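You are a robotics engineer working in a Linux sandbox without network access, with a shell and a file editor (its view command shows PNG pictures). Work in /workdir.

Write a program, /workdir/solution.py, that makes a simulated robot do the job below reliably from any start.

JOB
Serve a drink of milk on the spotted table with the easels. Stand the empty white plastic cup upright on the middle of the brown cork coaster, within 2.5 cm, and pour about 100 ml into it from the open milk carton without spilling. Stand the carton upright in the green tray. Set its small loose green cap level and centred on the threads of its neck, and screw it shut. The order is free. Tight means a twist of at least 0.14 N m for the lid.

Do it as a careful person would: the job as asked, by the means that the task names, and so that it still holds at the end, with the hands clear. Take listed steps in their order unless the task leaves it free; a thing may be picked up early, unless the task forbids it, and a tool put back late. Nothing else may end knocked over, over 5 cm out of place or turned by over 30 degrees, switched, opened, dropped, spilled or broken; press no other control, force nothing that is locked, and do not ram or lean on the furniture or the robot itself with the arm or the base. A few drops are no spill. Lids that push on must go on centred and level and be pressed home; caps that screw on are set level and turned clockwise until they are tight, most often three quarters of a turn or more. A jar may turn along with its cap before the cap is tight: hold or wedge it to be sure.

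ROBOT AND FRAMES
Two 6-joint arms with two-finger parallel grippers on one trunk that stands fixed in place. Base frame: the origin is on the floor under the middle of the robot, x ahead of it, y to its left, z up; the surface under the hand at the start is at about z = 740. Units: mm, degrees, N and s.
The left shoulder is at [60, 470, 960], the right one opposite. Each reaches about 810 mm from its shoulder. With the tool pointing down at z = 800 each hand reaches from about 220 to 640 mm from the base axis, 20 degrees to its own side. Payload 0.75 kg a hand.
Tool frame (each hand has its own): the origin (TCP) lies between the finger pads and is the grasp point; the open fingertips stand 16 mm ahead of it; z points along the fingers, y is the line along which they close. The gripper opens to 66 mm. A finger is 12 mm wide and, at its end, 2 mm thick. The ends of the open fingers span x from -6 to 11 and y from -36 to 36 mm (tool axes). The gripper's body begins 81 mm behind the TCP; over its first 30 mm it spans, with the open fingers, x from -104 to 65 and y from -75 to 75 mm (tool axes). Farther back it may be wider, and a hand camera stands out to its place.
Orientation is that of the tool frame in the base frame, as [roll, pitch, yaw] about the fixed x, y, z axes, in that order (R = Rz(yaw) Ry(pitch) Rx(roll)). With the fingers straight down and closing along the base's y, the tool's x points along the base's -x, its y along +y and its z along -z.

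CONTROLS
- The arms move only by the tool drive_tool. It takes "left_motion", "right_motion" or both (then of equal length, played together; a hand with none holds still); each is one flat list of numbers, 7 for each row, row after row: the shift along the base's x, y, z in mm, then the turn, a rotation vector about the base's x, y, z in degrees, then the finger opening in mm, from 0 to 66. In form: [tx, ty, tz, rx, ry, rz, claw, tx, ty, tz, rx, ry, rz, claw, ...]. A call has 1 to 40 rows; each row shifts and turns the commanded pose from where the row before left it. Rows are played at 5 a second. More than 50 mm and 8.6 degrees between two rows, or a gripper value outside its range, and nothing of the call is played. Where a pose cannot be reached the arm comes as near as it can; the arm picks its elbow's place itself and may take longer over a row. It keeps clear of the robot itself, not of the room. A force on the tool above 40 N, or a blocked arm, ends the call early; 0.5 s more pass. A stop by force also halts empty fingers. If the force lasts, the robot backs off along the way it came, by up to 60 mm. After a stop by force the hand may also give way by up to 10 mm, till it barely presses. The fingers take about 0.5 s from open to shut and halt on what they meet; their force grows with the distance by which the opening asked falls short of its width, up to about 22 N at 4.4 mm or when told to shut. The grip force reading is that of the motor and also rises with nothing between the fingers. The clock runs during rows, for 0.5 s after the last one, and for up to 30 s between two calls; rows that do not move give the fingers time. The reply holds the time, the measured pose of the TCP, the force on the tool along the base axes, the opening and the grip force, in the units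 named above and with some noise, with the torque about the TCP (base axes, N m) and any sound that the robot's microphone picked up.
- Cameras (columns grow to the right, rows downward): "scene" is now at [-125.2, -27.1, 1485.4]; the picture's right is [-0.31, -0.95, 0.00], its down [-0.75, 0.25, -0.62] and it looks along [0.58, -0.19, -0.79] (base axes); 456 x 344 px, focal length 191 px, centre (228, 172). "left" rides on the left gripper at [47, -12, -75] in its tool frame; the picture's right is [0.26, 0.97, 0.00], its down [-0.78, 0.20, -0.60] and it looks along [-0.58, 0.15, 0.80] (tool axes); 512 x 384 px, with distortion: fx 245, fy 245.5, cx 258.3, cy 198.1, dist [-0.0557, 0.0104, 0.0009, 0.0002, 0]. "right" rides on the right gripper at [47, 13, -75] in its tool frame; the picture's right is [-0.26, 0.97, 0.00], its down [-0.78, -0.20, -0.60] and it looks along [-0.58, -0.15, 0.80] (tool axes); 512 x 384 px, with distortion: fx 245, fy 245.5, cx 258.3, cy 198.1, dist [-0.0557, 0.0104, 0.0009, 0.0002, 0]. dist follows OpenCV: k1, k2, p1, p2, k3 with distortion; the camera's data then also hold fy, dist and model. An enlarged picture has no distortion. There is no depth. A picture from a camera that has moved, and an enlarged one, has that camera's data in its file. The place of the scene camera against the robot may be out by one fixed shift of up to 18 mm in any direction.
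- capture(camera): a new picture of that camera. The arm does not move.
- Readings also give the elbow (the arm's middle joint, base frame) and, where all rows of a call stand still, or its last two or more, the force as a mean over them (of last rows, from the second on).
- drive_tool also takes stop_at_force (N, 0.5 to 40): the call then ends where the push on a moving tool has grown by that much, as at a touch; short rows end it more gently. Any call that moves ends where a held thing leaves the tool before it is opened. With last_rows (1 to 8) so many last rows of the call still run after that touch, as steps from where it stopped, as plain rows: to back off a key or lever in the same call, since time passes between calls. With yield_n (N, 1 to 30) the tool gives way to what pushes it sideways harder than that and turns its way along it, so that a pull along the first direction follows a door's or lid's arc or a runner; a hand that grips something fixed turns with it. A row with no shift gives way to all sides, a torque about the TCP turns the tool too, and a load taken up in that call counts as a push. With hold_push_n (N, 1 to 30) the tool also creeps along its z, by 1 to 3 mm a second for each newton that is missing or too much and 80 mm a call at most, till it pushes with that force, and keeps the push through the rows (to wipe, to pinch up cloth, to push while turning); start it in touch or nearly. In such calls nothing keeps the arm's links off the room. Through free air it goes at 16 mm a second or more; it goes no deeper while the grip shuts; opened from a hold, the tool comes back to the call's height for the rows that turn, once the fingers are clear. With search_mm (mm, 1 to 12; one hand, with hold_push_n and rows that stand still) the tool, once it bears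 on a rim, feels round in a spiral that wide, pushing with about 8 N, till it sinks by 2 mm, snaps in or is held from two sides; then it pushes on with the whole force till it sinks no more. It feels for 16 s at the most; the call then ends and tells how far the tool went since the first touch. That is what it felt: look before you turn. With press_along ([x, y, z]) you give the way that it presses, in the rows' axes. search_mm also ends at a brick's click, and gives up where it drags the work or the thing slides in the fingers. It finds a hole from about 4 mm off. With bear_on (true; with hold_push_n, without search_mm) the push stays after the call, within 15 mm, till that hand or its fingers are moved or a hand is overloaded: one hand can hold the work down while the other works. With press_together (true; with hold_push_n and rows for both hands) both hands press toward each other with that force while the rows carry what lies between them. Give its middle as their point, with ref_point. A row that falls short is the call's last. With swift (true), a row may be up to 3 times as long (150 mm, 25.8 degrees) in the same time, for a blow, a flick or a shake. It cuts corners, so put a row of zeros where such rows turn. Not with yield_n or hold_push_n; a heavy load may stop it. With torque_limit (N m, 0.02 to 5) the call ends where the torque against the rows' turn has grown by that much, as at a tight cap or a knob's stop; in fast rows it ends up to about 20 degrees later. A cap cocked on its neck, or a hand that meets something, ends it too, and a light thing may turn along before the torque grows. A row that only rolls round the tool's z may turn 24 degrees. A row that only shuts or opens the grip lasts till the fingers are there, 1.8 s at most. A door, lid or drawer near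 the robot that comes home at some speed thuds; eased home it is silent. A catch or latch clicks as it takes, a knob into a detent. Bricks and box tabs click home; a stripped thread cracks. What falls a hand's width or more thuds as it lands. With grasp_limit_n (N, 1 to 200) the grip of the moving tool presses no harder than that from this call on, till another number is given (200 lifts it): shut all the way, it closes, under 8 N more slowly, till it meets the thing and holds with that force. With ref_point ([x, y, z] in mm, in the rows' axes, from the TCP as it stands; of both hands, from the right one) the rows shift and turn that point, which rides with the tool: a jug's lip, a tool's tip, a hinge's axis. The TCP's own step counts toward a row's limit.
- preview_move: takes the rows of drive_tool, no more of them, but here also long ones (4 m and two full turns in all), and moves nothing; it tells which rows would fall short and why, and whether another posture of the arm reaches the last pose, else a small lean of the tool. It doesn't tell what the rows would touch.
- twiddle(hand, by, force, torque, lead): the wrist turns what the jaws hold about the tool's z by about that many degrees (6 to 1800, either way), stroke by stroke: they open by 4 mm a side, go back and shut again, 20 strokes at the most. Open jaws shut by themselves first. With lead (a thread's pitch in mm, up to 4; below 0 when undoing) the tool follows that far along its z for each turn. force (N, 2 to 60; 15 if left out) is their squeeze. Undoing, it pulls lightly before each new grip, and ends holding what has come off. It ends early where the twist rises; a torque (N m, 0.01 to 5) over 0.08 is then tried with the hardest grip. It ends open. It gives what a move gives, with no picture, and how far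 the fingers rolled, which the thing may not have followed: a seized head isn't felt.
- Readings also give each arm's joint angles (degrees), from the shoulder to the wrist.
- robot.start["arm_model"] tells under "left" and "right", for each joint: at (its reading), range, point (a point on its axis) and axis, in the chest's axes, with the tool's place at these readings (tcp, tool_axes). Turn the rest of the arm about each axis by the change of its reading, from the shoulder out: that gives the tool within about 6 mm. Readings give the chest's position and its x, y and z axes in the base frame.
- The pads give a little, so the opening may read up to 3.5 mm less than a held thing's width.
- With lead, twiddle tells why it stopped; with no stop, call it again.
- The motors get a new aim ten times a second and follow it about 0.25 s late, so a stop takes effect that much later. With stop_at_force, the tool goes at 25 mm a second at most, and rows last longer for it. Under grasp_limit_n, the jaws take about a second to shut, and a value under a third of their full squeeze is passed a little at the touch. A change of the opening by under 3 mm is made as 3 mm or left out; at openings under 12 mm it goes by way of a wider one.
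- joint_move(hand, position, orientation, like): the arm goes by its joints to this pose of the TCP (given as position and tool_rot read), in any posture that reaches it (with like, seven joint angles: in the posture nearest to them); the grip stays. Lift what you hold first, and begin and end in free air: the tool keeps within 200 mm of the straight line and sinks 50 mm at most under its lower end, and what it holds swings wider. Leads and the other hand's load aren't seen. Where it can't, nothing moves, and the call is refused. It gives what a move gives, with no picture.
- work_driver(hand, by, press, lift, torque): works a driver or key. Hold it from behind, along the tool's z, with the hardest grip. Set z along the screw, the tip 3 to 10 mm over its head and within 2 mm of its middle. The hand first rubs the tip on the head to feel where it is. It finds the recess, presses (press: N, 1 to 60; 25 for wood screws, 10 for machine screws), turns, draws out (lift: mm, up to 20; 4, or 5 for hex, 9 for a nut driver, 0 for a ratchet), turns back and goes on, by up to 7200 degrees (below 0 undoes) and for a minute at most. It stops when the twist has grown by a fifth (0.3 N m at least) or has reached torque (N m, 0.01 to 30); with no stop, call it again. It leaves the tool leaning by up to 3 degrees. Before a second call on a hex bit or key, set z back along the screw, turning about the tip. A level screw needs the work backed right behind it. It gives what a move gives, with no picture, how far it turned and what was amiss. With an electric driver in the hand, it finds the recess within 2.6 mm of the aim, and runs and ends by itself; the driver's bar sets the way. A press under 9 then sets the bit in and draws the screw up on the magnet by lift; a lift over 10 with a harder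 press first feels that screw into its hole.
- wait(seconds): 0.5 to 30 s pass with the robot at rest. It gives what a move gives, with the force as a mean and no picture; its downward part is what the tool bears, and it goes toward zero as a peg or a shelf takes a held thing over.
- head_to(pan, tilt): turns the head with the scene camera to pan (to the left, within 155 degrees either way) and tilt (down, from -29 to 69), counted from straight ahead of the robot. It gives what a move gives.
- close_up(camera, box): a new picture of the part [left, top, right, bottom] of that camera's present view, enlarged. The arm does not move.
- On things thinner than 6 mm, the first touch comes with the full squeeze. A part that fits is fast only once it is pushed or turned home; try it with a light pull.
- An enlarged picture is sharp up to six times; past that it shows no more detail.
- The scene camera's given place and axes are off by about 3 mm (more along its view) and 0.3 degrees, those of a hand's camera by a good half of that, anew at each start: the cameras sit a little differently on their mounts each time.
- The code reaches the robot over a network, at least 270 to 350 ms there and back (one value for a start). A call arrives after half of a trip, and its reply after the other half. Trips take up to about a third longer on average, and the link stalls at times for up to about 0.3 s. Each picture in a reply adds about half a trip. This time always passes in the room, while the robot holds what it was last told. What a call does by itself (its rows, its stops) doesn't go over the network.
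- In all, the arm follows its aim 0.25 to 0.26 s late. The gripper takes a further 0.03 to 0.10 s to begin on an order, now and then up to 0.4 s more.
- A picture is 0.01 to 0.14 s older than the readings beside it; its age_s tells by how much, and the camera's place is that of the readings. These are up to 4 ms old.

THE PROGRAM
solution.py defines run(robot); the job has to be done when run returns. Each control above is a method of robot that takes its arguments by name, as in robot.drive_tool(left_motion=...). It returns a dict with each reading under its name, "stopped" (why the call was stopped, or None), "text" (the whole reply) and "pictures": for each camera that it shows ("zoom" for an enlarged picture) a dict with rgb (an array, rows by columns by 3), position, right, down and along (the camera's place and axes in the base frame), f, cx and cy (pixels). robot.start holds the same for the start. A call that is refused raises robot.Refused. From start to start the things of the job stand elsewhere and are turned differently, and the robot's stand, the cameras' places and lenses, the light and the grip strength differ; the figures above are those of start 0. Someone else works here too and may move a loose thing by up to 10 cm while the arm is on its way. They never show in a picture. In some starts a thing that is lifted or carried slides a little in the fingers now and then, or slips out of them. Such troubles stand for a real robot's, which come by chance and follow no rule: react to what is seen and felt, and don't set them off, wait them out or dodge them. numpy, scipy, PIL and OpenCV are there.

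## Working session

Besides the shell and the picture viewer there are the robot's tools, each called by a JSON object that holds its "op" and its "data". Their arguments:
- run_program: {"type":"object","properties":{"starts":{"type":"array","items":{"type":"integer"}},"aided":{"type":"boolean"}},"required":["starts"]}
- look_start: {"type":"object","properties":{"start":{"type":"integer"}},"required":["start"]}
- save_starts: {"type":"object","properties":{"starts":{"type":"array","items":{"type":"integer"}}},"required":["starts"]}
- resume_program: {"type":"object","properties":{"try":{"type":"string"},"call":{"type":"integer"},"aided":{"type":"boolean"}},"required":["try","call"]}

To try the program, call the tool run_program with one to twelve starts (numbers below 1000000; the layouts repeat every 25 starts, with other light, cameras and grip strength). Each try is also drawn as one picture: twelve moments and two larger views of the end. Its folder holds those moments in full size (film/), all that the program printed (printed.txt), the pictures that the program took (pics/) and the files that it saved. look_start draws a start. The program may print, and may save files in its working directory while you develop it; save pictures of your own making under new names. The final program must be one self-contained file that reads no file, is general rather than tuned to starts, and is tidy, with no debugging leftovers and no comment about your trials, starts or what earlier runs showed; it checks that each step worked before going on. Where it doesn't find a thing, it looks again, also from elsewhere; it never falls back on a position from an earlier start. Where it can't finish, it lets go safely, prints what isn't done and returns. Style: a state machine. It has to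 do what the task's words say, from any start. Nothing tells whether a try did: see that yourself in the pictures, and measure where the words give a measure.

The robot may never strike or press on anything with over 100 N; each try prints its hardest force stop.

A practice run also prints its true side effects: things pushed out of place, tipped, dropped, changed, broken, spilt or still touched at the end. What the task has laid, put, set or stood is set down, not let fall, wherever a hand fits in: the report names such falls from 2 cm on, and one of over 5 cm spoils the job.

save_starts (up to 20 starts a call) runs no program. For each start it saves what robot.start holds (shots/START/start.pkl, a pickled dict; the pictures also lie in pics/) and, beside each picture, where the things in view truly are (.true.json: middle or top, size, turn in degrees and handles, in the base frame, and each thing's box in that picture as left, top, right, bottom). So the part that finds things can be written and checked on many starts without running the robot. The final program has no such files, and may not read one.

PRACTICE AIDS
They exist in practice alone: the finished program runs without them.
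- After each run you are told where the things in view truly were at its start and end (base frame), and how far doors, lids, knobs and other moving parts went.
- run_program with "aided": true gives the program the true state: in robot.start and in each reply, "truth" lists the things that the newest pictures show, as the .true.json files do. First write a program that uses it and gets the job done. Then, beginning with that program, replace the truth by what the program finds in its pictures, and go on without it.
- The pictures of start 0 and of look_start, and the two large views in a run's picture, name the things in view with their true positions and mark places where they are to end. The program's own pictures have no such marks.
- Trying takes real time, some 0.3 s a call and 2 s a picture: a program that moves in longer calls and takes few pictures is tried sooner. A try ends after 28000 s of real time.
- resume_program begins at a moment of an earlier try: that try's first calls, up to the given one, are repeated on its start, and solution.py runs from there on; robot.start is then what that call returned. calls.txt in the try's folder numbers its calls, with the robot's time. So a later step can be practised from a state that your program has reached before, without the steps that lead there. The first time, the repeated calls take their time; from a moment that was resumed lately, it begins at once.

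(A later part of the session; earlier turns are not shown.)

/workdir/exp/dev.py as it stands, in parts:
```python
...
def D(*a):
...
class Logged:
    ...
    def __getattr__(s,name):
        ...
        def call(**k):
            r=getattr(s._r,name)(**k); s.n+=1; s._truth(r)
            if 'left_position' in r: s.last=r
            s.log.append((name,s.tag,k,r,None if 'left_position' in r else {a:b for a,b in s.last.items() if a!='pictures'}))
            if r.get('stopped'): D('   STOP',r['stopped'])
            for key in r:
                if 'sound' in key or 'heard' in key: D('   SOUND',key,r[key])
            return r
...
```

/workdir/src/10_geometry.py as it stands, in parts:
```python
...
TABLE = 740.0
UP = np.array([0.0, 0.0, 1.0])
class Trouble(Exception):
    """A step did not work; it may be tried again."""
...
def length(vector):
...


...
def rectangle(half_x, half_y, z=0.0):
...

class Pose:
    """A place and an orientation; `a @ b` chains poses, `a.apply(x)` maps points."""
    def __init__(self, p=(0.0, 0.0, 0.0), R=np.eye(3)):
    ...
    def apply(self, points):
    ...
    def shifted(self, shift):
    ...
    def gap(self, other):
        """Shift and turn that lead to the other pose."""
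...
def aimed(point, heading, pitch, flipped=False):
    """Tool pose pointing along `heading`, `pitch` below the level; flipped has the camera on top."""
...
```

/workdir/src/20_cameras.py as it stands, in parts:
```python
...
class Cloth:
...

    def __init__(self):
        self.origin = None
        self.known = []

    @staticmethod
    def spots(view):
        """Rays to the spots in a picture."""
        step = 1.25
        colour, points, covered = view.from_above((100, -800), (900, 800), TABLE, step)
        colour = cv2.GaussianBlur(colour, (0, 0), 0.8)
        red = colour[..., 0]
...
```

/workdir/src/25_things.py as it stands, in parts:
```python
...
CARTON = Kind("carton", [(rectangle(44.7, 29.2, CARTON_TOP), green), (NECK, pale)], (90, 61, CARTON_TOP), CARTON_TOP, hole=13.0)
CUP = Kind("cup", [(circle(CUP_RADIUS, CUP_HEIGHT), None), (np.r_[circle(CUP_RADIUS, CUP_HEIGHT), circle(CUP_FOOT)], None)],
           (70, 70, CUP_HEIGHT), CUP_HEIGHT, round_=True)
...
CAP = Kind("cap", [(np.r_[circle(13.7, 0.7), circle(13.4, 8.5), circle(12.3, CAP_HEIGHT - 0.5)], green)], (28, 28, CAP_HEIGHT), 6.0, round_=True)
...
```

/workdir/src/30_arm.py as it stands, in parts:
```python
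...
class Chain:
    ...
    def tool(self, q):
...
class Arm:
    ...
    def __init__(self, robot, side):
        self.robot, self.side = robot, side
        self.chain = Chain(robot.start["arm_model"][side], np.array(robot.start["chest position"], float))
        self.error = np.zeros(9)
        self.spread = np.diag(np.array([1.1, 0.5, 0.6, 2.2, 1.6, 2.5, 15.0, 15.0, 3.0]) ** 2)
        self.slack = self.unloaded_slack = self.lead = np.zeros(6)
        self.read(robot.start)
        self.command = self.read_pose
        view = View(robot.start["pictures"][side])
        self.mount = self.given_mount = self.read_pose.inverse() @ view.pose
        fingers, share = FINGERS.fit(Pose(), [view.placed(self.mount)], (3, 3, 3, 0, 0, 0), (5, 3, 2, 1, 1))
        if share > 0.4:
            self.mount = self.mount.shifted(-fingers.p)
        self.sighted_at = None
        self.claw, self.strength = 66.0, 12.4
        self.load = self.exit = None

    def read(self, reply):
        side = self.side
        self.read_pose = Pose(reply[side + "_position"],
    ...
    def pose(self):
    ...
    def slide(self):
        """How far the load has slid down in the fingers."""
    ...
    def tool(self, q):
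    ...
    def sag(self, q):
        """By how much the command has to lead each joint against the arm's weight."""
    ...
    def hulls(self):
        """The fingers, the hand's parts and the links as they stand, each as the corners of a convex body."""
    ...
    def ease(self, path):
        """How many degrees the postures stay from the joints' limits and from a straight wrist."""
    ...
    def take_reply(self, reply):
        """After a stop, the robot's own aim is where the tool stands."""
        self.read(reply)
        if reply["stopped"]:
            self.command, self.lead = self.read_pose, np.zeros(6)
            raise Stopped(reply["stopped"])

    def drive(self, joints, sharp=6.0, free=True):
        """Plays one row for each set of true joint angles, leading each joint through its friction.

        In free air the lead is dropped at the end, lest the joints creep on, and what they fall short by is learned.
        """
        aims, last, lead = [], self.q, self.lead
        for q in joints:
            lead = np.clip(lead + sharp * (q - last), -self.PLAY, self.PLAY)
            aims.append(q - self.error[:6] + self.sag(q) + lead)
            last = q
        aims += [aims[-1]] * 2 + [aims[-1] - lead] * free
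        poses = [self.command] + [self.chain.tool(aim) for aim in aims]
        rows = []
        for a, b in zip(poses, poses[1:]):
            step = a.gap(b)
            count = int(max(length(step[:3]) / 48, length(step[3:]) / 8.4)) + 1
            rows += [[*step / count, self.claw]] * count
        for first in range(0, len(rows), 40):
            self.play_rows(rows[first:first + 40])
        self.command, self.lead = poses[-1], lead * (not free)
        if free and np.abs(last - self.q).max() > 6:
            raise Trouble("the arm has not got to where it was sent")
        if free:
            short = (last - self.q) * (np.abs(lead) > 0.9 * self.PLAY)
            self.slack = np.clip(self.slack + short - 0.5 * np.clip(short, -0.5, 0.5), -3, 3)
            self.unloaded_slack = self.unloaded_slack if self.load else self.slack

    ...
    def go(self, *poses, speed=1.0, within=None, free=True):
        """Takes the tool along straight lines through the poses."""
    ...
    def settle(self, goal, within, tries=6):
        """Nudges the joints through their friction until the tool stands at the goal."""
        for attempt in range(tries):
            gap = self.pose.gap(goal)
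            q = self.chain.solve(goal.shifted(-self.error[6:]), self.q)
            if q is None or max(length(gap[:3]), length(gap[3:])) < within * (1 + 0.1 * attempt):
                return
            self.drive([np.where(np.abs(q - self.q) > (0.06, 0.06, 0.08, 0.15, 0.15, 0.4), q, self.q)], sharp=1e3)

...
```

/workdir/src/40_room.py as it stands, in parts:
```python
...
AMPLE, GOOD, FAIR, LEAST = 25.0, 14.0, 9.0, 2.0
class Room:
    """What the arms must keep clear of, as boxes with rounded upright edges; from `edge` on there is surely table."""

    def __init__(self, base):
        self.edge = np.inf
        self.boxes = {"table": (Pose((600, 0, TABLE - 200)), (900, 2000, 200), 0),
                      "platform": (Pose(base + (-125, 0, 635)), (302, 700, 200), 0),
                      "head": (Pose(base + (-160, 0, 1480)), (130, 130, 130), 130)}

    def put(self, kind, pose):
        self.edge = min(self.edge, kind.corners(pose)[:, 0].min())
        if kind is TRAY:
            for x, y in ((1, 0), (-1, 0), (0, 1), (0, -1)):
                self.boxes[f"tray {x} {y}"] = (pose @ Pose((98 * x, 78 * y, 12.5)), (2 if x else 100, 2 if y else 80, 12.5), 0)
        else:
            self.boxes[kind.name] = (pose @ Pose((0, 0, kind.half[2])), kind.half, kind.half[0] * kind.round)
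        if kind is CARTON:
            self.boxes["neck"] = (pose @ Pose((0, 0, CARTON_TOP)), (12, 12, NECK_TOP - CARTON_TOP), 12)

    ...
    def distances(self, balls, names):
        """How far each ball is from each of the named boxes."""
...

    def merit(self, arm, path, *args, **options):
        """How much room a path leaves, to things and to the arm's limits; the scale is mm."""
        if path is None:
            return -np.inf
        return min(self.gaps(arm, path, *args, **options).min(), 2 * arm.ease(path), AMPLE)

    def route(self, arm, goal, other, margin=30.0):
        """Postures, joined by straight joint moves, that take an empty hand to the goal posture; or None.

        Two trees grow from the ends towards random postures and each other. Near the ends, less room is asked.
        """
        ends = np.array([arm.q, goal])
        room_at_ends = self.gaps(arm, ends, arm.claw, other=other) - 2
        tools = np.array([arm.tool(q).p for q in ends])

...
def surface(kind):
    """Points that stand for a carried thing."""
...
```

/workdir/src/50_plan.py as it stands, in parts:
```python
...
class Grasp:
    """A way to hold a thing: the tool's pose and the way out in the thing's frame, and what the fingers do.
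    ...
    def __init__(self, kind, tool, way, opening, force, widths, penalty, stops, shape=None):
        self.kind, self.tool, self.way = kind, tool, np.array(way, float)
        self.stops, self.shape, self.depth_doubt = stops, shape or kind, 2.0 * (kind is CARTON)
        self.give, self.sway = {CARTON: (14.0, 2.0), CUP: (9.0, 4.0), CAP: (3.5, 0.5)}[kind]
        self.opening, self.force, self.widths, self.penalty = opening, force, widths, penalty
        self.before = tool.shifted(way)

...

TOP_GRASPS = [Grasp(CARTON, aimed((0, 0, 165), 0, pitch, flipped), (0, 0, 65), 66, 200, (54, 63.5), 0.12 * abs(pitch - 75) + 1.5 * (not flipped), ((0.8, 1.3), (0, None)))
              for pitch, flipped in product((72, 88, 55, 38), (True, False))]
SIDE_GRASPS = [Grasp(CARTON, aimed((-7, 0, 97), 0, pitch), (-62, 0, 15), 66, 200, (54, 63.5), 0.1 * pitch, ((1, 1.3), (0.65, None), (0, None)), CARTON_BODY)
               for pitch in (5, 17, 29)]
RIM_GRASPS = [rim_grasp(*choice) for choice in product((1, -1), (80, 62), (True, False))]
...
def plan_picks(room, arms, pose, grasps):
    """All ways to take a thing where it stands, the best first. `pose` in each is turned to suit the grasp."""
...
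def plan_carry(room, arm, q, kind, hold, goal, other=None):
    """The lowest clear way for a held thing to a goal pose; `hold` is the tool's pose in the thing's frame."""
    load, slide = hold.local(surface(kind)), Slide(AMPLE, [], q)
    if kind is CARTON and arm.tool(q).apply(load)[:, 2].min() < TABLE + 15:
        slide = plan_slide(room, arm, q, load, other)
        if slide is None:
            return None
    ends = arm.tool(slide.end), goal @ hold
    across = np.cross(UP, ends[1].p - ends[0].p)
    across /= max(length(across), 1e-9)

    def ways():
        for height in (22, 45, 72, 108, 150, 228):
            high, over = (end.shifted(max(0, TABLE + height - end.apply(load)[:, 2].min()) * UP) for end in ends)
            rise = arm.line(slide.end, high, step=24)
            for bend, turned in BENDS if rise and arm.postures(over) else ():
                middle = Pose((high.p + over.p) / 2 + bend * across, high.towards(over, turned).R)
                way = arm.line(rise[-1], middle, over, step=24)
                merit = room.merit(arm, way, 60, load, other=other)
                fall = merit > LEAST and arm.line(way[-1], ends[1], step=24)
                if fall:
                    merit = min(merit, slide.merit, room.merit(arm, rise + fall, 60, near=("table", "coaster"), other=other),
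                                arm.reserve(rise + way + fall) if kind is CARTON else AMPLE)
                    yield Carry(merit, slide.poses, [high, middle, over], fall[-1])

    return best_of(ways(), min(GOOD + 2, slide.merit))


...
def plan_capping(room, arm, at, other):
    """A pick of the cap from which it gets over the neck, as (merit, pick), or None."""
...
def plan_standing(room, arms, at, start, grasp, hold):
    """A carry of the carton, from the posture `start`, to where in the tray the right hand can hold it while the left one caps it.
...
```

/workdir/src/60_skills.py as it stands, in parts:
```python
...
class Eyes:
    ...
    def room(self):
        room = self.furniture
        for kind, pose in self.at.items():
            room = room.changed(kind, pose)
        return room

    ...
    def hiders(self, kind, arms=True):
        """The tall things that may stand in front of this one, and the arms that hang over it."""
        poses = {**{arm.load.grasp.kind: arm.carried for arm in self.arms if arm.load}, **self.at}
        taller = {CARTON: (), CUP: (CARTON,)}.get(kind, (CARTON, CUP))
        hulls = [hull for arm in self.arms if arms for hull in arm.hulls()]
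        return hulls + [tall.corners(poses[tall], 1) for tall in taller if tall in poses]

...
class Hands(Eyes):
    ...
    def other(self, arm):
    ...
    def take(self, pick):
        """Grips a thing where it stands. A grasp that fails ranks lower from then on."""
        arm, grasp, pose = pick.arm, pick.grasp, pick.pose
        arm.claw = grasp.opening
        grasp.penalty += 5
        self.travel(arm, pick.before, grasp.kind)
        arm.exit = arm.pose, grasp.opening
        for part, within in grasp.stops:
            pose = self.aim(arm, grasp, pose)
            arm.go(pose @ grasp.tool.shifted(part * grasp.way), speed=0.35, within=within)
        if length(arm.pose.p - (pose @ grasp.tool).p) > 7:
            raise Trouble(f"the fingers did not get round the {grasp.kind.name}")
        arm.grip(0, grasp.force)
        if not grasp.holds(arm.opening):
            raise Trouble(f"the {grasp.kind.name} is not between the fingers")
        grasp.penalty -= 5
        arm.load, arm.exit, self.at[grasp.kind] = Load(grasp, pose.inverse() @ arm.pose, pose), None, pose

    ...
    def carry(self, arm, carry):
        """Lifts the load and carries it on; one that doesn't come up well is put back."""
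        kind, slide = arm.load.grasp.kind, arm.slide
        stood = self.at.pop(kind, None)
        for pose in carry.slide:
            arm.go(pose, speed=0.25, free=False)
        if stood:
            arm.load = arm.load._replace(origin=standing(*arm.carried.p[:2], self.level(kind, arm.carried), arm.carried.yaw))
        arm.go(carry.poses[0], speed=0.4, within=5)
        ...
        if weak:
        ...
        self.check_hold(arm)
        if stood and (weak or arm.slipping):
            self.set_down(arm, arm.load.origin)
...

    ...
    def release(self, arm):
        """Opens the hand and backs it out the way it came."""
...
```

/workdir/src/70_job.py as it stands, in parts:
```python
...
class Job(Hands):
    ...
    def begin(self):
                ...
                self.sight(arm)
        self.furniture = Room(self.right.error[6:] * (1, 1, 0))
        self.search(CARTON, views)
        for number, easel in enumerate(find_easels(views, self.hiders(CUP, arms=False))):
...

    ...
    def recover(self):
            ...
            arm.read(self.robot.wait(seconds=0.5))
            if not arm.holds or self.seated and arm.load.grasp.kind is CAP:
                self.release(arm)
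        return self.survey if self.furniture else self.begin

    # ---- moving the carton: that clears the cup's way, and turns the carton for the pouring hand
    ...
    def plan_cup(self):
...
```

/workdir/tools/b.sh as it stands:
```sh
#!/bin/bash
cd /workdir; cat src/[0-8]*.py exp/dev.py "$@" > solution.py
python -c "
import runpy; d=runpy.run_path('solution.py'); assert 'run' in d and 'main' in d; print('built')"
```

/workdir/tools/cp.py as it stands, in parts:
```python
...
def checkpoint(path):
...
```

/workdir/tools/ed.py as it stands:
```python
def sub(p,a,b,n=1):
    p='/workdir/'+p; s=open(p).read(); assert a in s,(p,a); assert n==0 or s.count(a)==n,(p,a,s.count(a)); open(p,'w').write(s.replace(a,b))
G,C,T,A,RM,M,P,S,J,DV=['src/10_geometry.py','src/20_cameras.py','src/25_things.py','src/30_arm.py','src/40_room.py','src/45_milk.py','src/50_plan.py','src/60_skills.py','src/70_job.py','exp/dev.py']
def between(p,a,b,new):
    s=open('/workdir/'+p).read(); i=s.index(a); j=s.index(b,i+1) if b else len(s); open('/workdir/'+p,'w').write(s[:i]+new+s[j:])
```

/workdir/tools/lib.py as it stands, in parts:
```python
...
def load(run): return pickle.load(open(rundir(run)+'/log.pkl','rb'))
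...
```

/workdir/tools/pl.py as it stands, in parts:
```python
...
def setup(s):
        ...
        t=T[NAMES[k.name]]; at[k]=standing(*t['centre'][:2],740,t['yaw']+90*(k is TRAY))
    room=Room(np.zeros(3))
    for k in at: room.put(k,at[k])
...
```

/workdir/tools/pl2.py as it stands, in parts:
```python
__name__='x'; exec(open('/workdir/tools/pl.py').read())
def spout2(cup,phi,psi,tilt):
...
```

```bash
cd /workdir && grep -H "TRUTH MOVED" runs/0[23]*/debug.txt | cut -c6-170 | head -60; grep -H "left the tool" runs/*/debug.txt | cut -c1-160
```

```text
024_start1/debug.txt:[43 81]    TRUTH MOVED plastic cup [508.0, -62.0, 782.0] -> [510.0, -65.0, 784.0] -21.0 3
024_start1/debug.txt:[50 99]    TRUTH MOVED plastic cup [403.0, -139.0, 788.0] -> [400.0, -142.0, 786.0] -24.0 0
024_start1/debug.txt:[50 99]    TRUTH MOVED cork coaster back [402.0, -137.0, 742.0] -> [399.0, -141.0, 742.0] -123.0 0
024_start1/debug.txt:[68 138]    TRUTH MOVED long life milk carton [371.0, 140.0, 845.0] -> [375.0, 151.0, 846.0] -126.0 0
024_start1/debug.txt:[162 259]    TRUTH MOVED long life milk carton [430.0, 156.0, 850.0] -> [429.0, 157.0, 845.0] -127.0 0
024_start8/debug.txt:[47 95]    TRUTH MOVED plastic cup [598.0, -187.0, 782.0] -> [597.0, -183.0, 785.0] 115.0 6
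026_start8/debug.txt:[82 168]    TRUTH MOVED plastic cup [376.0, -198.0, 786.0] -> [374.0, -202.0, 786.0] 121.0 0
026_start8/debug.txt:[82 168]    TRUTH MOVED cork coaster back [376.0, -199.0, 742.0] -> [374.0, -203.0, 742.0] -165.0 0
026_start8/debug.txt:[82 168]    TRUTH MOVED finished work tray [440.0, 90.0, 752.0] -> [535.0, -28.0, 752.0] -91.0 0
026_start8/debug.txt:[83 171]    TRUTH MOVED plastic cup [374.0, -202.0, 786.0] -> [370.0, -208.0, 786.0] 121.0 1
026_start8/debug.txt:[83 171]    TRUTH MOVED cork coaster back [374.0, -203.0, 742.0] -> [371.0, -209.0, 743.0] -164.0 1
026_start8/debug.txt:[83 171]    TRUTH MOVED finished work tray [535.0, -28.0, 752.0] -> [536.0, -49.0, 752.0] -90.0 0
026_start8/debug.txt:[84 174]    TRUTH MOVED plastic cup [370.0, -208.0, 786.0] -> [368.0, -215.0, 787.0] 121.0 1
026_start8/debug.txt:[84 174]    TRUTH MOVED cork coaster back [371.0, -209.0, 743.0] -> [369.0, -215.0, 743.0] -165.0 1
026_start8/debug.txt:[84 174]    TRUTH MOVED finished work tray [536.0, -49.0, 752.0] -> [522.0, -59.0, 752.0] -92.0 0
026_start8/debug.txt:[85 176]    TRUTH MOVED plastic cup [368.0, -215.0, 787.0] -> [367.0, -220.0, 787.0] 121.0 1
026_start8/debug.txt:[85 176]    TRUTH MOVED cork coaster back [369.0, -215.0, 743.0] -> [367.0, -220.0, 743.0] -165.0 1
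026_start8/debug.txt:[85 176]    TRUTH MOVED finished work tray [522.0, -59.0, 752.0] -> [518.0, -65.0, 752.0] -94.0 0
026_start8/debug.txt:[86 178]    TRUTH MOVED plastic cup [367.0, -220.0, 787.0] -> [363.0, -227.0, 787.0] 121.0 1
026_start8/debug.txt:[86 178]    TRUTH MOVED cork coaster back [367.0, -220.0, 743.0] -> [363.0, -227.0, 743.0] -166.0 1
026_start8/debug.txt:[86 178]    TRUTH MOVED finished work tray [518.0, -65.0, 752.0] -> [509.0, -71.0, 752.0] -95.0 0
026_start8/debug.txt:[87 181]    TRUTH MOVED plastic cup [363.0, -227.0, 787.0] -> [361.0, -233.0, 786.0] 120.0 1
026_start8/debug.txt:[87 181]    TRUTH MOVED cork coaster back [363.0, -227.0, 743.0] -> [360.0, -233.0, 743.0] -166.0 1
026_start8/debug.txt:[87 181]    TRUTH MOVED finished work tray [509.0, -71.0, 752.0] -> [505.0, -74.0, 752.0] -96.0 0
026_start8/debug.txt:[88 183]    TRUTH MOVED plastic cup [361.0, -233.0, 786.0] -> [360.0, -237.0, 786.0] 119.0 1
026_start8/debug.txt:[88 183]    TRUTH MOVED cork coaster back [360.0, -233.0, 743.0] -> [360.0, -237.0, 742.0] -167.0 1
026_start8/debug.txt:[96 197]    TRUTH MOVED plastic cup [357.0, -246.0, 786.0] -> [355.0, -250.0, 786.0] 118.0 0
026_start8/debug.txt:[96 197]    TRUTH MOVED cork coaster back [356.0, -246.0, 742.0] -> [354.0, -250.0, 742.0] -168.0 0
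026_start8/debug.txt:[97 199]    TRUTH MOVED plastic cup [355.0, -250.0, 786.0] -> [352.0, -256.0, 786.0] 117.0 0
026_start8/debug.txt:[97 199]    TRUTH MOVED cork coaster back [354.0, -250.0, 742.0] -> [352.0, -256.0, 742.0] -169.0 0
029_start1/debug.txt:[44 109]    TRUTH MOVED plastic cup [508.0, -62.0, 782.0] -> [502.0, -62.0, 782.0] -7.0 1
029_start1/debug.txt:[50 126]    TRUTH MOVED plastic cup [394.0, -137.0, 787.0] -> [392.0, -141.0, 786.0] -10.0 0
029_start1/debug.txt:[153 310]    TRUTH MOVED finished work tray [390.0, 140.0, 752.0] -> [393.0, 151.0, 752.0] -87.0 0
029_start1/debug.txt:[154 317]    TRUTH MOVED finished work tray [393.0, 151.0, 752.0] -> [425.0, 172.0, 752.0] -87.0 0
029_start12/debug.txt:[36 102]    TRUTH MOVED long life milk carton [403.0, 9.0, 842.0] -> [399.0, 8.0, 842.0] 6.0 0
029_start12/debug.txt:[51 131]    TRUTH MOVED plastic cup [596.0, -101.0, 782.0] -> [599.0, -97.0, 784.0] -59.0 7
029_start15/debug.txt:[47 121]    TRUTH MOVED plastic cup [620.0, -177.0, 782.0] -> [623.0, -172.0, 785.0] 78.0 6
029_start3/debug.txt:[45 98]    TRUTH MOVED plastic cup [519.0, -115.0, 782.0] -> [515.0, -113.0, 783.0] 122.0 1
029_start3/debug.txt:[51 114]    TRUTH MOVED plastic cup [402.0, -232.0, 787.0] -> [401.0, -238.0, 786.0] 127.0 0
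029_start3/debug.txt:[51 114]    TRUTH MOVED cork coaster back [407.0, -234.0, 742.0] -> [407.0, -239.0, 742.0] 172.0 0
029_start8/debug.txt:[46 117]    TRUTH MOVED plastic cup [598.0, -187.0, 782.0] -> [598.0, -182.0, 786.0] 112.0 8
029_start8/debug.txt:[54 138]    TRUTH MOVED plastic cup [377.0, -196.0, 789.0] -> [383.0, -195.0, 786.0] 114.0 0
032_start8/debug.txt:[245 474]    TRUTH MOVED lid [409.0, 72.0, 946.0] -> [409.0, 76.0, 945.0] -150.0 0
032_start8/debug.txt:[246 476]    TRUTH MOVED long life milk carton [409.0, 76.0, 845.0] -> [407.0, 72.0, 845.0] -96.0 0
032_start8/debug.txt:[246 476]    TRUTH MOVED lid [409.0, 76.0, 945.0] -> [406.0, 72.0, 945.0] -156.0 0
033_start1/debug.txt:[53 126]    TRUTH MOVED plastic cup [508.0, -62.0, 782.0] -> [507.0, -57.0, 783.0] -4.0 3
033_start1/debug.txt:[64 145]    TRUTH MOVED plastic cup [403.0, -137.0, 788.0] -> [406.0, -133.0, 786.0] -2.0 0
033_start1/debug.txt:[145 280]    TRUTH MOVED plastic cup [408.0, -134.0, 786.0] -> [393.0, -104.0, 786.0] 13.0 0
033_start1/debug.txt:[145 280]    TRUTH MOVED cork coaster back [404.0, -139.0, 742.0] -> [403.0, -143.0, 742.0] -126.0 0
033_start1/debug.txt:[183 346]    TRUTH MOVED long life milk carton [386.0, 100.0, 865.0] -> [413.0, 210.0, 795.0] 156.0 79
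033_start10/debug.txt:[64 156]    TRUTH MOVED plastic cup [387.0, -147.0, 788.0] -> [389.0, -156.0, 786.0] 127.0 0
033_start10/debug.txt:[154 314]    TRUTH MOVED plastic cup [386.0, -162.0, 786.0] -> [383.0, -165.0, 786.0] 135.0 0
033_start10/debug.txt:[158 321]    TRUTH MOVED plastic cup [383.0, -166.0, 786.0] -> [381.0, -170.0, 786.0] 134.0 0
033_start10/debug.txt:[194 390]    TRUTH MOVED plastic cup [381.0, -170.0, 786.0] -> [361.0, -276.0, 775.0] 130.0 89
033_start10/debug.txt:[194 390]    TRUTH MOVED cork coaster back [386.0, -150.0, 742.0] -> [385.0, -170.0, 744.0] 23.0 2
033_start10/debug.txt:[194 390]    TRUTH MOVED long life milk carton [310.0, 12.0, 842.0] -> [334.0, -222.0, 844.0] -155.0 5
033_start15/debug.txt:[72 159]    TRUTH MOVED plastic cup [620.0, -177.0, 782.0] -> [621.0, -173.0, 785.0] 76.0 6
033_start4/debug.txt:[48 118]    TRUTH MOVED plastic cup [526.0, -126.0, 782.0] -> [528.0, -121.0, 785.0] -33.0 7
033_start4/debug.txt:[60 141]    TRUTH MOVED plastic cup [416.0, -99.0, 790.0] -> [417.0, -101.0, 786.0] -34.0 0
033_start4/debug.txt:[60 141]    TRUTH MOVED cork coaster back [420.0, -105.0, 743.0] -> [415.0, -108.0, 742.0] -90.0 0
runs/022_start0/debug.txt:[34 71]    STOP stopped in row 11 (right hand): the held thing left the tool; the commanded pose is now the measured one
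runs/022_start0/debug.txt:[34 71] !! TROUBLE stopped in row 11 (right hand): the held thing left the tool; the commanded pose is now the measured one
runs/031_start8/debug.txt:[268 509]    STOP stopped in row 3 (left hand): the held thing left the tool; the commanded pose is now the measured one
runs/031_start8/debug.txt:[268 509] !! TROUBLE stopped in row 3 (left hand): the held thing left the tool; the commanded pose is now the measured one
```

```bash
cd /workdir && awk '/== take_cup/{f=1} f{print; n++} n>45{exit}' runs/039_start13/debug.txt | cut -c1-200; echo; awk '/pick/{f=1} f{print; n++} n>22{exit}' runs/039_start6/debug.txt | cut -c1-200
```

```text
[40 108] == take_cup cpu 44
[40 108]   pick right RIM_GRASPS[2] yaw -39 merit 23 [ 30.9  52.3  59.3 148.7 -69.1  79.7]
[42 122]   jump r [25.6  5.9 88.3 67.3 18.8 22.2] -> [31.3  9.7 85.6 74.8  9.9 27.6]
[43 124]   jump r [31.   8.6 85.9 73.3 10.4 28.4] -> [ 31.9  21.5  76.7  98.4 -17.7  45. ]
[45 128]   sight right True [ 0.4  0.2  0.4  0.3 -0.3 -0.1]
[46 128]   fit CUP confirm sh 0.84 d [-0.1  0.   0.   0.   0.   0.5] mid [ 567.3 -294.6  781.5] 1 0 true ([573.0, -285.0, 782.0], 32.0, 1)
[48 133]   sight right True [ 1.   0.3  0.   0.1 -0.  -0. ]
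[48 133]   fit CUP aim sh 0.63 d [-0.3  0.1  0.  -0.   0.   0. ] mid [ 567.1 -294.5  781.5] -39 0 true ([573.0, -285.0, 782.0], 32.0, 1)
[51 140]   go r [ 578.9 -255.7  839.8] gap [-1.4  0.8  0.5 -0.   0.3  0.3] calls 3 open 31.9 F [ 2.  -0.3 -1.6]
[52 140]   sight right True [ 1.   0.1  0.5 -0.  -0.1 -0. ]
[52 140]   fit CUP aim sh 0.65 d [-0.1 -0.1  0.  -0.   0.  -0. ] mid [ 567.  -294.6  781.5] -39 0 true ([573.0, -285.0, 782.0], 32.0, 1)
[53 144]   go r [ 588.  -268.9  811. ] gap [ 0.5  0.3 -1.6  0.   0.2  0.1] calls 1 open 31.9 F [-13.5  -7.2  -0.5]
[54 144]    TRUTH MOVED plastic cup [573.0, -285.0, 782.0] -> [579.0, -285.0, 782.0] 36.0 2
[54 147]   grip r (0, 8) 6.2 17.0 moved [1.4 0.2 2.8]
[54 147] == set_cup cpu 49
[55 147]   fit COASTER confirm sh 0.93 d [ 0. -0.  0. -0. -0. -0.] mid [ 308.6 -204.9  742. ] 25 0 true ([316.0, -196.0, 742.0], 25.0, 0)
[55 147]   carry merit 6  [array([ 589. , -269. ,  837.4]), array([ 459.8, -224.1,  837.4]), array([ 330.6, -179.3,  837.4])] q [ 31.1  52.4  58.2 148.6 -69.9  79.7] burden 12.7
[56 151]   go r [ 589.  -269.   837.4] gap [-0.4 -0.3  2.   0.2 -0.2  0.1] calls 1 open 4.1 F [14.2  8.8 -0.4]
[57 151]   fit CUP g sh 0.27 d [-0.6  0.6  0.9  0.8 -1.5 -0. ] mid [ 566.8 -294.3  803. ] -39 1 true ([586.0, -291.0, 794.0], 40.0, 6)
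[57 151]   fit CUP g sh 0.43 d [11.9 -2.7 -1.9  1.4 -4.1  0.1] mid [ 577.4 -298.1  794.1] -39 4 true ([586.0, -291.0, 794.0], 40.0, 6)
[57 151]   fit CUP g sh 0.42 d [12.3 -4.2  1.5 -0.  -9.7 -0. ] mid [ 573.8 -298.5  790. ] -40 10 true ([586.0, -291.0, 794.0], 40.0, 6)
[57 151]   fit CUP g sh 0.20 d [-1.8 -0.5  3.7 -0.8 -0.8  0. ] mid [ 566.1 -294.4  785.7] -39 1 true ([586.0, -291.0, 794.0], 40.0, 6)
[57 151]   fit CUP g sh 0.24 d [ 0.8  0.6 -2.9 -0.3 -2.3  0. ] mid [ 567.6 -293.7  770.1] -39 2 true ([586.0, -291.0, 794.0], 40.0, 6)
[57 151]   LEARN [ 7.5  0.2 -6.2] [-3.7  2.3 -0.1]
[57 151]   LOAD cup slide 10.7 SLID tilt 4 [ 577.4 -298.1  794.1] ([586.0, -291.0, 794.0], 40.0, 6)
[58 155]   go r [ 583.  -264.3  830.7] gap [-0.2 -0.1 -1.7 -0.1  0.   0.1] calls 1 open 4.1 F [6.3 5.2 0.2]
[59 158]   go r [ 583.2 -264.2  816.7] gap [-1.1  0.6 -5.4  0.1  0.4 -0.3] calls 1 open 4.1 F [-3.2 -1.8  6.9]
[60 159]   relax [ 0.3  0.   0.5  0.  -0.   0. ]
[60 159]   set [ 2.4 -0.5  0.8] ([577.0, -288.0, 783.0], 40.0, 4)
[61 159]    TRUTH MOVED plastic cup [577.0, -288.0, 783.0] -> [583.0, -294.0, 782.0] 40.0 0
[61 161]   grip r (32,) 31.9 0.0 moved [-0.5  0.3 -0.4]
[62 164]   go r [ 571.8 -241.8  870.9] gap [ 1.  -0.3  3.2  0.1 -0.2 -0.1] calls 1 open 31.9 F [17.8 12.4  0.9]
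[62 164] !! TROUBLE the cup did not come up with the hand
[62 164] == recover cpu 50
[64 167] == survey cpu 50
[66 175]   jump r [ 29.1  22.4  72.2  96.2 -18.7  39.2] -> [27.2 11.8 81.  75.7  6.1 25.6]
[67 176]   jump r [27.3 12.7 80.1 75.1  5.8 26.4] -> [20.3  7.1 84.5 64.7 18.1 19.5]
[69 182]   fit CARTON confirm sh 0.94 d [ 0.  -0.1  0.   0.   0.  -0.1] mid [332.8  39.9 845.8] 75 0 true ([340.0, 48.0, 845.0], 75.0, 0)
[70 182]   fit CUP confirm sh 0.82 d [ 7.9 -7.9  0.   0.   0.   0.4] mid [ 577.3 -303.   781.5] -39 0 true ([583.0, -294.0, 782.0], 40.0, 0)
[70 182]   in_sight tray 0.8
[71 182]   fit TRAY confirm sh 0.82 d [ 0.  0.  0.  0.  0. -0.] mid [334.7  31.5 752.5] 0 0 true ([340.0, 40.0, 752.0], -90.0, 0)
[72 182]   fit COASTER confirm sh 0.93 d [-0.  0.  0. -0. -0.  0.] mid [ 308.6 -204.9  742. ] 25 0 true ([316.0, -196.0, 742.0], 25.0, 0)
[73 182]   fit CAP confirm sh 0.95 d [-0.   0.  -0.   0.  -0.   0.1] mid [292.7 161.6 745.5] 0 0 true ([300.0, 170.0, 745.0], 180.0, 0)
[73 182] == take_cup cpu 51
[73 182] !! TROUBLE no way to move the cup
[73 182] == recover cpu 54

[11 8]   pick right TOP_GRASPS[1] yaw 118 merit 25 [ 48.8   8.8 111.9  20.7  54.5 -80.3]
[13 34]   sight right True [-0.7  0.4  0.4 -0.1  0.3  0.2]
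[14 34]   fit CARTON confirm sh 0.97 d [-0.   0.   0.  -0.  -0.  -0.1] mid [ 266.5 -135.4  841.8] 118 0 true ([272.0, -140.0, 842.0], 117.0, 0)
[16 38]   sight right False [-0.5 -1.4 -0.3 -0.1  0.1  0.1]
[16 38]   fit CARTON aim sh 0.80 d [-1.   0.  -0.4 -0.   0.  -0.3] mid [ 265.5 -135.3  841.3] 117 0 true ([272.0, -140.0, 842.0], 117.0, 0)
[19 45]   go r [ 265.5 -135.3  956.6] gap [ 1.4  0.1  0.5  0.1 -0.2  0.1] calls 3 open 66.0 F [ 2.6  3.4 -0.6]
[20 45]   sight right False [-0.5 -1.1 -0.3 -0.1  0.   0.1]
[20 45]   fit CARTON aim sh 0.79 d [-0.   0.1 -0.2 -0.   0.  -0.1] mid [ 265.5 -135.2  841.2] 117 0 true ([272.0, -140.0, 842.0], 117.0, 0)
[21 45]    TRUTH MOVED long life milk carton [272.0, -140.0, 842.0] -> [282.0, -133.0, 844.0] 117.0 7
[21 49]    STOP stopped in row 10 (right hand): the force on the tool passed its limit at 40 N (the readings are from after the stop); the commanded pose is now the measured one
[21 49] !! TROUBLE stopped in row 10 (right hand): the force on the tool passed its limit at 40 N (the readings are from after the stop); the commanded pose is now the measured one
[21 49] == recover cpu 20
[23 52]   grip r (66,) 66.0 0.0 moved [-0.1 -0.1  0. ]
[24 55]   go r [ 267.  -134.6  969.9] gap [-0.5 -1.  -9.7 -0.9  1.  -0.1] calls 1 open 66.0 F [0.5 0.  0.3]
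[25 56] == survey cpu 20
[27 62]   fit CARTON confirm sh 0.20 d [ 3.5 -0.1  0.  -0.   0.   3.1] mid [ 270.  -135.5  841.8] 121 0 true ([279.0, -136.0, 843.0], 118.0, 4)
[29 62]   search carton (array([ 281.6, -128.5,  740. ]), np.float64(0.67))
[30 62]   fit CARTON confirm sh 0.64 d [-0.2  0.2 -0.  -0.   0.  -0. ] mid [ 281.4 -128.3  841.7] 118 0 true ([279.0, -136.0, 843.0], 118.0, 4)
[31 62]   fit CUP confirm sh 0.91 d [-0.   0.   0.   0.  -0.  -0.6] mid [ 464.9 -226.3  781.5] -1 0 true ([469.0, -230.0, 782.0], -109.0, 0)
[32 62]   fit TRAY confirm sh 0.68 d [ 0.  -0.1 -0.   0.  -0.   0. ] mid [337.   44.5 752.5] 0 0 true ([340.0, 40.0, 752.0], -90.0, 0)
[32 62]   in_sight coaster 0.82
[33 62]   fit COASTER confirm sh 0.98 d [-0.   0.1  0.  -0.  -0.  -0.1] mid [ 354.9 -266.2  742. ] 0 0 true ([360.0, -270.0, 742.0], 180.0, 0)
[34 62]   fit CAP confirm sh 0.97 d [-0.   0.   0.   0.  -0.  -0.1] mid [294.8 174.5 745.5] 0 0 true ([300.0, 170.0, 745.0], 180.0, 0)
```

```bash
cd /workdir && ls runs/039_start13/cp_*take_cup* && cat > /tmp/x.py <<'E'
exec(open('/workdir/tools/cp.py').read())
for f in ('cp_40_take_cup','cp_73_take_cup'):
    j=checkpoint(f'/workdir/runs/039_start13/{f}.pkl'); room=j.room
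    print(j.at[CUP].p,{k:(v[0].p.round(),v[1]) for k,v in room.boxes.items() if k[-1] in '01' and 'tray' not in k})
    skin=j.at[CUP].apply(surface(CUP))
    for h in (0,22,45,72,108,150): print(h,dict(zip(room.boxes,room.distances(np.c_[skin+h*UP,np.zeros(len(skin))],list(room.boxes)).min(1).round()))) if 0 else print(h,[(k,round(d)) for k,d in zip(room.boxes,room.distances(np.c_[skin+h*UP,np.zeros(len(skin))],list(room.boxes)).min(1)) if d<25])
    picks=plan_picks(room,j.arms,j.at[CUP],RIM_GRASPS)
    print(len(picks),[(p.arm.side[0],RIM_GRASPS.index(p.grasp),round(p.pose.yaw),round(p.merit)) for p in picks[:12]])
    m=j.plan_cup(); print(m and m[0])
E
python /tmp/x.py
```

```text
runs/039_start13/cp_101_take_cup.pkl
runs/039_start13/cp_108_take_cup.pkl
runs/039_start13/cp_115_take_cup.pkl
runs/039_start13/cp_40_take_cup.pkl
runs/039_start13/cp_73_take_cup.pkl
runs/039_start13/cp_80_take_cup.pkl
runs/039_start13/cp_87_take_cup.pkl
runs/039_start13/cp_94_take_cup.pkl
[ 567.39 -294.63  740.  ] {'frame 0': (array([ 590., -424.,  765.]), (168, np.float64(96.0), 28)), 'board 0': (array([ 560., -424.,  909.]), (25, np.float64(96.0), 190)), 'picture 0': (array([ 559., -509.,  952.]), (19, np.float64(96.0), 225)), 'frame 1': (array([620., 176., 765.]), (168, np.float64(248.0), 28)), 'board 1': (array([590., 176., 909.]), (25, np.float64(248.0), 190)), 'picture 1': (array([589., 261., 952.]), (19, np.float64(248.0), 225))}
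0 [('table', 0), ('frame 0', 9), ('board 0', 15), ('cup', 0)]
22 [('table', 22), ('frame 0', 9), ('board 0', 4), ('cup', -11)]
45 [('frame 0', 9), ('board 0', 3), ('cup', -11)]
72 [('frame 0', 21), ('board 0', -2), ('cup', -11)]
108 [('board 0', -2), ('cup', 25)]
150 [('board 0', 3)]
27 [('r', 2, -39, 23), ('r', 2, -39, 23), ('r', 3, -39, 23), ('r', 3, -39, 23), ('r', 6, -99, 18), ('r', 6, -99, 18), ('r', 7, -99, 17), ('r', 7, -99, 17), ('r', 5, -119, 11), ('r', 2, -19, 12), ('r', 2, -19, 12), ('r', 4, -139, 7)]
6.299691979218551
[ 577.27 -303.03  740.  ] {'frame 0': (array([ 590., -424.,  765.]), (168, np.float64(96.0), 28)), 'board 0': (array([ 560., -424.,  909.]), (25, np.float64(96.0), 190)), 'picture 0': (array([ 559., -509.,  952.]), (19, np.float64(96.0), 225)), 'frame 1': (array([620., 176., 765.]), (168, np.float64(248.0), 28)), 'board 1': (array([590., 176., 909.]), (25, np.float64(248.0), 190)), 'picture 1': (array([589., 261., 952.]), (19, np.float64(248.0), 225))}
0 [('table', 0), ('frame 0', 1), ('board 0', 16), ('cup', 0)]
22 [('table', 22), ('frame 0', 1), ('board 0', 7), ('cup', -11)]
45 [('frame 0', 1), ('board 0', -2), ('cup', -11)]
72 [('frame 0', 19), ('board 0', -7), ('cup', -11)]
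108 [('board 0', -10), ('cup', 25)]
150 [('board 0', -8)]
14 [('r', 2, -39, 15), ('r', 2, -39, 15), ('r', 3, -39, 15), ('r', 3, -39, 15), ('r', 6, -99, 9), ('r', 6, -99, 9), ('r', 7, -99, 7), ('r', 7, -99, 7), ('r', 5, -119, 3), ('r', 5, -119, 3), ('r', 2, -19, 3), ('r', 2, -19, 3)]
None
```

```bash
cd /workdir && cat > /tmp/e.py <<'E'
exec(open('/workdir/tools/ed.py').read())
# falling short
sub(A,'''        """After a stop, the robot's own aim is where the tool stands."""
        self.read(reply)
''','''        """After a stop, the robot's own aim is where the tool stands."""
        self.read(reply)
        self.held_back = "out of reach" in reply["text"]
''')
sub(A,'''        self.load = self.exit = None

    def read''','''        self.load = self.exit = None
        self.held_back = False

    def read''')
sub(A,'''        if free and np.abs(last - self.q).max() > 6:
            raise Trouble("the arm has not got to where it was sent")
        if free:
''','''        if self.held_back:
            self.command, self.lead = self.chain.tool(self.read_q + self.sag(self.q)), np.zeros(6)
        if free and np.abs(last - self.q).max() > 6:
            raise Trouble("the arm has not got to where it was sent")
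        if free and not self.held_back:
''')
sub(A,"            if q is None or max(length(gap[:3])","            if q is None or self.held_back or max(length(gap[:3])")
# platform
sub(RM,'''    def __init__(self, base):
        self.edge = np.inf
        self.boxes = {"table": (Pose((600, 0, TABLE - 200)), (900, 2000, 200), 0),
                      "platform": (Pose(base + (-125, 0, 635)), (302, 700, 200), 0),
                      "head": (Pose(base + (-160, 0, 1480)), (130, 130, 130), 130)}
''','''    def __init__(self):
        self.edge = np.inf
        self.boxes = {"table": (Pose((600, 0, TABLE - 200)), (900, 2000, 200), 0)}

    def put_robot(self, arms):
        """The robot's own body, as far ahead as either arm takes it to be."""
        base = np.array([max(arm.error[6] for arm in arms), 0, 0])
        self.boxes["platform"] = (Pose(base + (-125, 0, 635)), (302, 700, 200), 0)
        self.boxes["head"] = (Pose(base + (-160, 0, 1480)), (130, 130, 130), 130)
''')
sub(RM,'''    def merit(self, arm, path, *args, **options):
        """How much room a path leaves, to things and to the arm's limits; the scale is mm."""
        if path is None:
            return -np.inf
        return min(self.gaps(arm, path, *args, **options).min(), 2 * arm.ease(path), AMPLE)
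''','''    def merit(self, arm, path, *args, grace=0.0, **options):
        """How much room a path leaves, to things and to the arm's limits, in mm; its start is given `grace`."""
        if path is None:
            return -np.inf
        gaps = self.gaps(arm, path, *args, **options)
        return min(gaps[0] + grace, *gaps[1:], 2 * arm.ease(path), AMPLE)
''')
sub(P,'''    across /= max(length(across), 1e-9)

''','''    across /= max(length(across), 1e-9)
    crowded = np.clip(GOOD - room.gaps(arm, [slide.end], 60, load, near=("table", "coaster"))[0], 0, GOOD + 4)

''')
sub(P,"merit = room.merit(arm, way, 60, load, other=other)","merit = room.merit(arm, way, 60, load, other=other, grace=crowded)")
sub(S,'''        room = self.furniture
        for kind''','''        room = self.furniture
        room.put_robot(self.arms)
        for kind''')
sub(J,"        self.furniture = Room(self.right.error[6:] * (1, 1, 0))\n","        self.furniture = Room()\n        self.furniture.put_robot(self.arms)\n")
# give
sub(P,"{CARTON: (14.0, 2.0), CUP: (9.0, 4.0), CAP: (3.5, 0.5)}","{CARTON: (14.0, 2.0), CUP: (16.0, 4.0), CAP: (3.5, 0.5)}")
sub(S,"        if stood and (weak or arm.slipping):","        if stood and kind is not CAP and (weak or arm.slipping):")
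# top stops
sub(P,'''TOP_GRASPS = [Grasp(CARTON, aimed((0, 0, 165), 0, pitch, flipped), (0, 0, 65), 66, 200, (54, 63.5), 0.12 * abs(pitch - 75) + 1.5 * (not flipped), ((0.8, 1.3), (0, None)))
''','''TOP_GRASPS = [Grasp(CARTON, aimed((0, 0, 165), 0, pitch, flipped), (0, 0, 65), 66, 200, (54, 63.5),
                    0.12 * abs(pitch - 75) + 1.5 * (not flipped), ((0.85, None), (0.75, 0.9), (0.45, None), (0, None)))
''')
sub(S,'''            arm.go(pose @ grasp.tool.shifted(part * grasp.way), speed=0.35, within=within)
        if length(arm.pose.p - (pose @ grasp.tool).p) > 7:
            raise Trouble(f"the fingers did not get round the {grasp.kind.name}")
''','''            stop = pose @ grasp.tool.shifted(part * grasp.way)
            arm.go(stop, speed=0.35, within=within)
            if length(arm.pose.p - stop.p) > 7.5:
                raise Trouble(f"the fingers did not get round the {grasp.kind.name}")
''')
sub(J,'''            if not arm.holds or self.seated and arm.load.grasp.kind is CAP:
                self.release(arm)
''','''            if not arm.holds or self.seated and arm.load.grasp.kind is CAP:
                arm.slack = arm.unloaded_slack = np.zeros(6)
                self.release(arm)
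''')
# platform hides
sub(S,'''        hulls = [hull for arm in self.arms if arms for hull in arm.hulls()]
        return hulls''','''        hulls = [hull for arm in self.arms if arms for hull in arm.hulls()] + [self.furniture.brink()] * arms
        return hulls''')
sub(RM,'''    def put(self, kind, pose):''','''    def brink(self):
        """The corners of the platform's front part, which hides the table's near edge from the scene camera."""
        pose, (half_x, half_y, half_z), _ = self.boxes["platform"]
        return pose.apply(rectangle(40, half_y, half_z - 3) + (half_x - 44, 0, 0))

    def put(self, kind, pose):''')
sub('tools/pl.py',"room=Room(np.zeros(3))","room=Room(); room.put_robot([L,R]); room.boxes['platform']=(room.boxes['platform'][0].shifted([float(os.environ.get('PX',0)),0,0]),*room.boxes['platform'][1:])")
sub(DV,"            if r.get('stopped'): D('   STOP',r['stopped'])\n","            if r.get('stopped'): D('   STOP',r['stopped'])\n            if 'out of reach' in r.get('text','') and name!='preview_move': D('   TROUBLE-SHORT',[l for l in r['text'].splitlines() if 'out of reach' in l][0][55:])\n")
E
python /tmp/e.py && cat src/10_geometry.py | sed -n 1,140p; grep -n "hiders(" src/*.py
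```

```text
"""Serves a drink of milk: cup onto the coaster, 100 ml poured, carton into the tray, cap screwed on.

Units are mm, degrees and s. All places are kept in one table frame, which is tied to the
spots of the tablecloth: every picture that shows spots gives its camera's true pose, and
so corrects the arms' readings.
"""
import copy
from collections import Counter, namedtuple
from itertools import islice, product

import cv2
import numpy as np
from scipy import ndimage
from scipy.optimize import least_squares
from scipy.spatial.transform import Rotation

TABLE = 740.0
UP = np.array([0.0, 0.0, 1.0])


class Trouble(Exception):
    """A step did not work; it may be tried again."""


class Stopped(Trouble):
    """The robot ended a move early."""


# ---------------------------------------------------------------- geometry

def turn(vector):
    return Rotation.from_rotvec(np.radians(vector)).as_matrix()


def turn_of(matrix):
    return np.degrees(Rotation.from_matrix(matrix).as_rotvec())


def about_z(angle):
    c, s = np.cos(np.radians(angle)), np.sin(np.radians(angle))
    return np.array([[c, -s, 0.0], [s, c, 0.0], [0.0, 0.0, 1.0]])


def about_y(angle):
    c, s = np.cos(np.radians(angle)), np.sin(np.radians(angle))
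    return np.array([[c, 0.0, s], [0.0, 1.0, 0.0], [-s, 0.0, c]])


def wrap(angle, period=360.0):
    return (angle + period / 2) % period - period / 2


def length(vector):
    return np.linalg.norm(vector, axis=-1)


def unit(vector):
    return vector / length(vector)[..., None]


def heading_of(vector):
    return np.degrees(np.arctan2(vector[1], vector[0]))


def circle(radius, z=0.0, count=48):
    angles = np.arange(count) * 2 * np.pi / count
    return np.c_[radius * np.cos(angles), radius * np.sin(angles), np.full(count, z)]


def rectangle(half_x, half_y, z=0.0):
    return np.array([[half_x, half_y, z], [-half_x, half_y, z], [-half_x, -half_y, z], [half_x, -half_y, z]])


class Pose:
    """A place and an orientation; `a @ b` chains poses, `a.apply(x)` maps points."""

    def __init__(self, p=(0.0, 0.0, 0.0), R=np.eye(3)):
        self.p, self.R = np.array(p, float), np.array(R, float)

    def __matmul__(self, other):
        return Pose(self.apply(other.p), self.R @ other.R)

    def apply(self, points):
        return np.asarray(points, float) @ self.R.T + self.p

    def local(self, points):
        return (np.asarray(points, float) - self.p) @ self.R

    def inverse(self):
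        return Pose(-self.p @ self.R, self.R.T)

    def shifted(self, shift):
        return Pose(self.p + shift, self.R)

    def ahead(self, distance):
        return self.shifted(distance * self.R[:, 2])

    def turned(self, vector, centre=None):
        centre = self.p if centre is None else centre
        R = turn(vector)
        return Pose(centre + R @ (self.p - centre), R @ self.R)

    def towards(self, other, part):
        return Pose(self.p + part * (other.p - self.p), turn(part * turn_of(other.R @ self.R.T)) @ self.R)

    def gap(self, other):
        """Shift and turn that lead to the other pose."""
        return np.r_[other.p - self.p, turn_of(other.R @ self.R.T)]

    def at_height(self, z):
        return Pose((*self.p[:2], z), self.R)

    def upright(self):
        """The same place, with the z axis stood up by the shortest turn."""
        axis = np.cross(self.R[:, 2], UP)
        return self.turned(axis * self.tilt / max(length(axis), 1e-9))

    @property
    def yaw(self):
        return heading_of(self.R[:, 0])

    @property
    def tilt(self):
        return np.degrees(np.arccos(np.clip(self.R[2, 2], -1, 1)))


def standing(x, y, z, yaw=0.0):
    return Pose((x, y, z), about_z(yaw))


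def aimed(point, heading, pitch, flipped=False):
    """Tool pose pointing along `heading`, `pitch` below the level; flipped has the camera on top."""
    return Pose(point, about_z(heading) @ about_y(90 + pitch) @ about_z(180 * flipped))

src/60_skills.py:40:    def hiders(self, kind, arms=True):
src/60_skills.py:50:        return 1 - hidden(self.scene, outline, self.hiders(kind)).mean()
src/60_skills.py:63:        pose, share = kind.fit(pose, [view or self.zoom_on(kind, pose)], hiders=self.hiders(kind, view is None))
src/60_skills.py:74:        found = kind.search(views, self.hiders(kind, not by_hand), possible)
src/70_job.py:57:        for number, easel in enumerate(find_easels(views, self.hiders(CUP, arms=False))):
```

```bash
cd /workdir && cat > /tmp/e.py <<'E'
exec(open('/workdir/tools/ed.py').read())
between(RM,"    def merit(self","    def route(self",'''    def merit(self, arm, path, *args, had=np.inf, **options):
        """How much room a path leaves, to things and to the arm's limits, in mm. Its start needs no more than it `had`."""
        if path is None:
            return -np.inf
        gaps = self.gaps(arm, path, *args, **options)
        return min(gaps[int(gaps[0] > had - 6):].min(), 2 * arm.ease(path), AMPLE)

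''')
sub(P,'''    crowded = np.clip(GOOD - room.gaps(arm, [slide.end], 60, load, near=("table", "coaster"))[0], 0, GOOD + 4)
''','''    had = room.gaps(arm, [slide.end], 60, load, near=("table", "coaster"))[0]
''')
sub(P,"other=other, grace=crowded)","other=other, had=had)")
E
python /tmp/e.py; cat > /tmp/x.py <<'E'
exec(open('/workdir/tools/cp.py').read())
for f in ('cp_40_take_cup','cp_73_take_cup'):
    j=checkpoint(f'/workdir/runs/039_start13/{f}.pkl'); room=j.room
    m=j.plan_cup(); print(m and (m[0],RIM_GRASPS.index(m[1].grasp)))
j=checkpoint('/workdir/runs/039_start14/cp_203_take_cap.pkl'); arm=j.left
print(plan_capping(j.room,arm,j.at,j.other(arm)))
j=checkpoint('/workdir/runs/039_start14/cp_191_stand_carton.pkl'); arm=j.right; t0=time.time()
p=plan_standing(j.room,j.arms,j.at,arm.q,arm.load.grasp,arm.load.hold); print(p and (p[0],p[2].p,p[2].yaw),time.time()-t0,j.left.error)
E
python /tmp/x.py
```

```text
(np.float64(14.689028778189481), 2)
(np.float64(10.041631685482225), 3)
(np.float64(4.863239003632586), Pick(merit=np.float64(4.863239003632586), arm=<__main__.Arm object at 0x7fb34b3730b0>, grasp=<__main__.Grasp object at 0x7fb34a5c4950>, pose=<__main__.Pose object at 0x7fb34a622cf0>, before=array([ 52.82,  14.2 , 128.67,  -0.  ,  37.13,  12.6 ]), at=array([ 52.82,  21.27, 129.15,  -0.  ,  29.57,  12.6 ])))
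(np.float64(6.245112839814219), array([338.8 ,  87.27, 744.  ]), np.float64(45.0)) 10.754475116729736 [-0.86  0.15  0.15  1.18  1.29  1.6  16.99 -3.59  0.2 ]
```

```bash
cd /workdir && tools/b.sh && (PX=8 nohup python tools/pl.py 0 2 5 6 14 22 24 11 21 7 13 18 20 > /tmp/pl8.txt 2>&1 &)
```

```text
built
```

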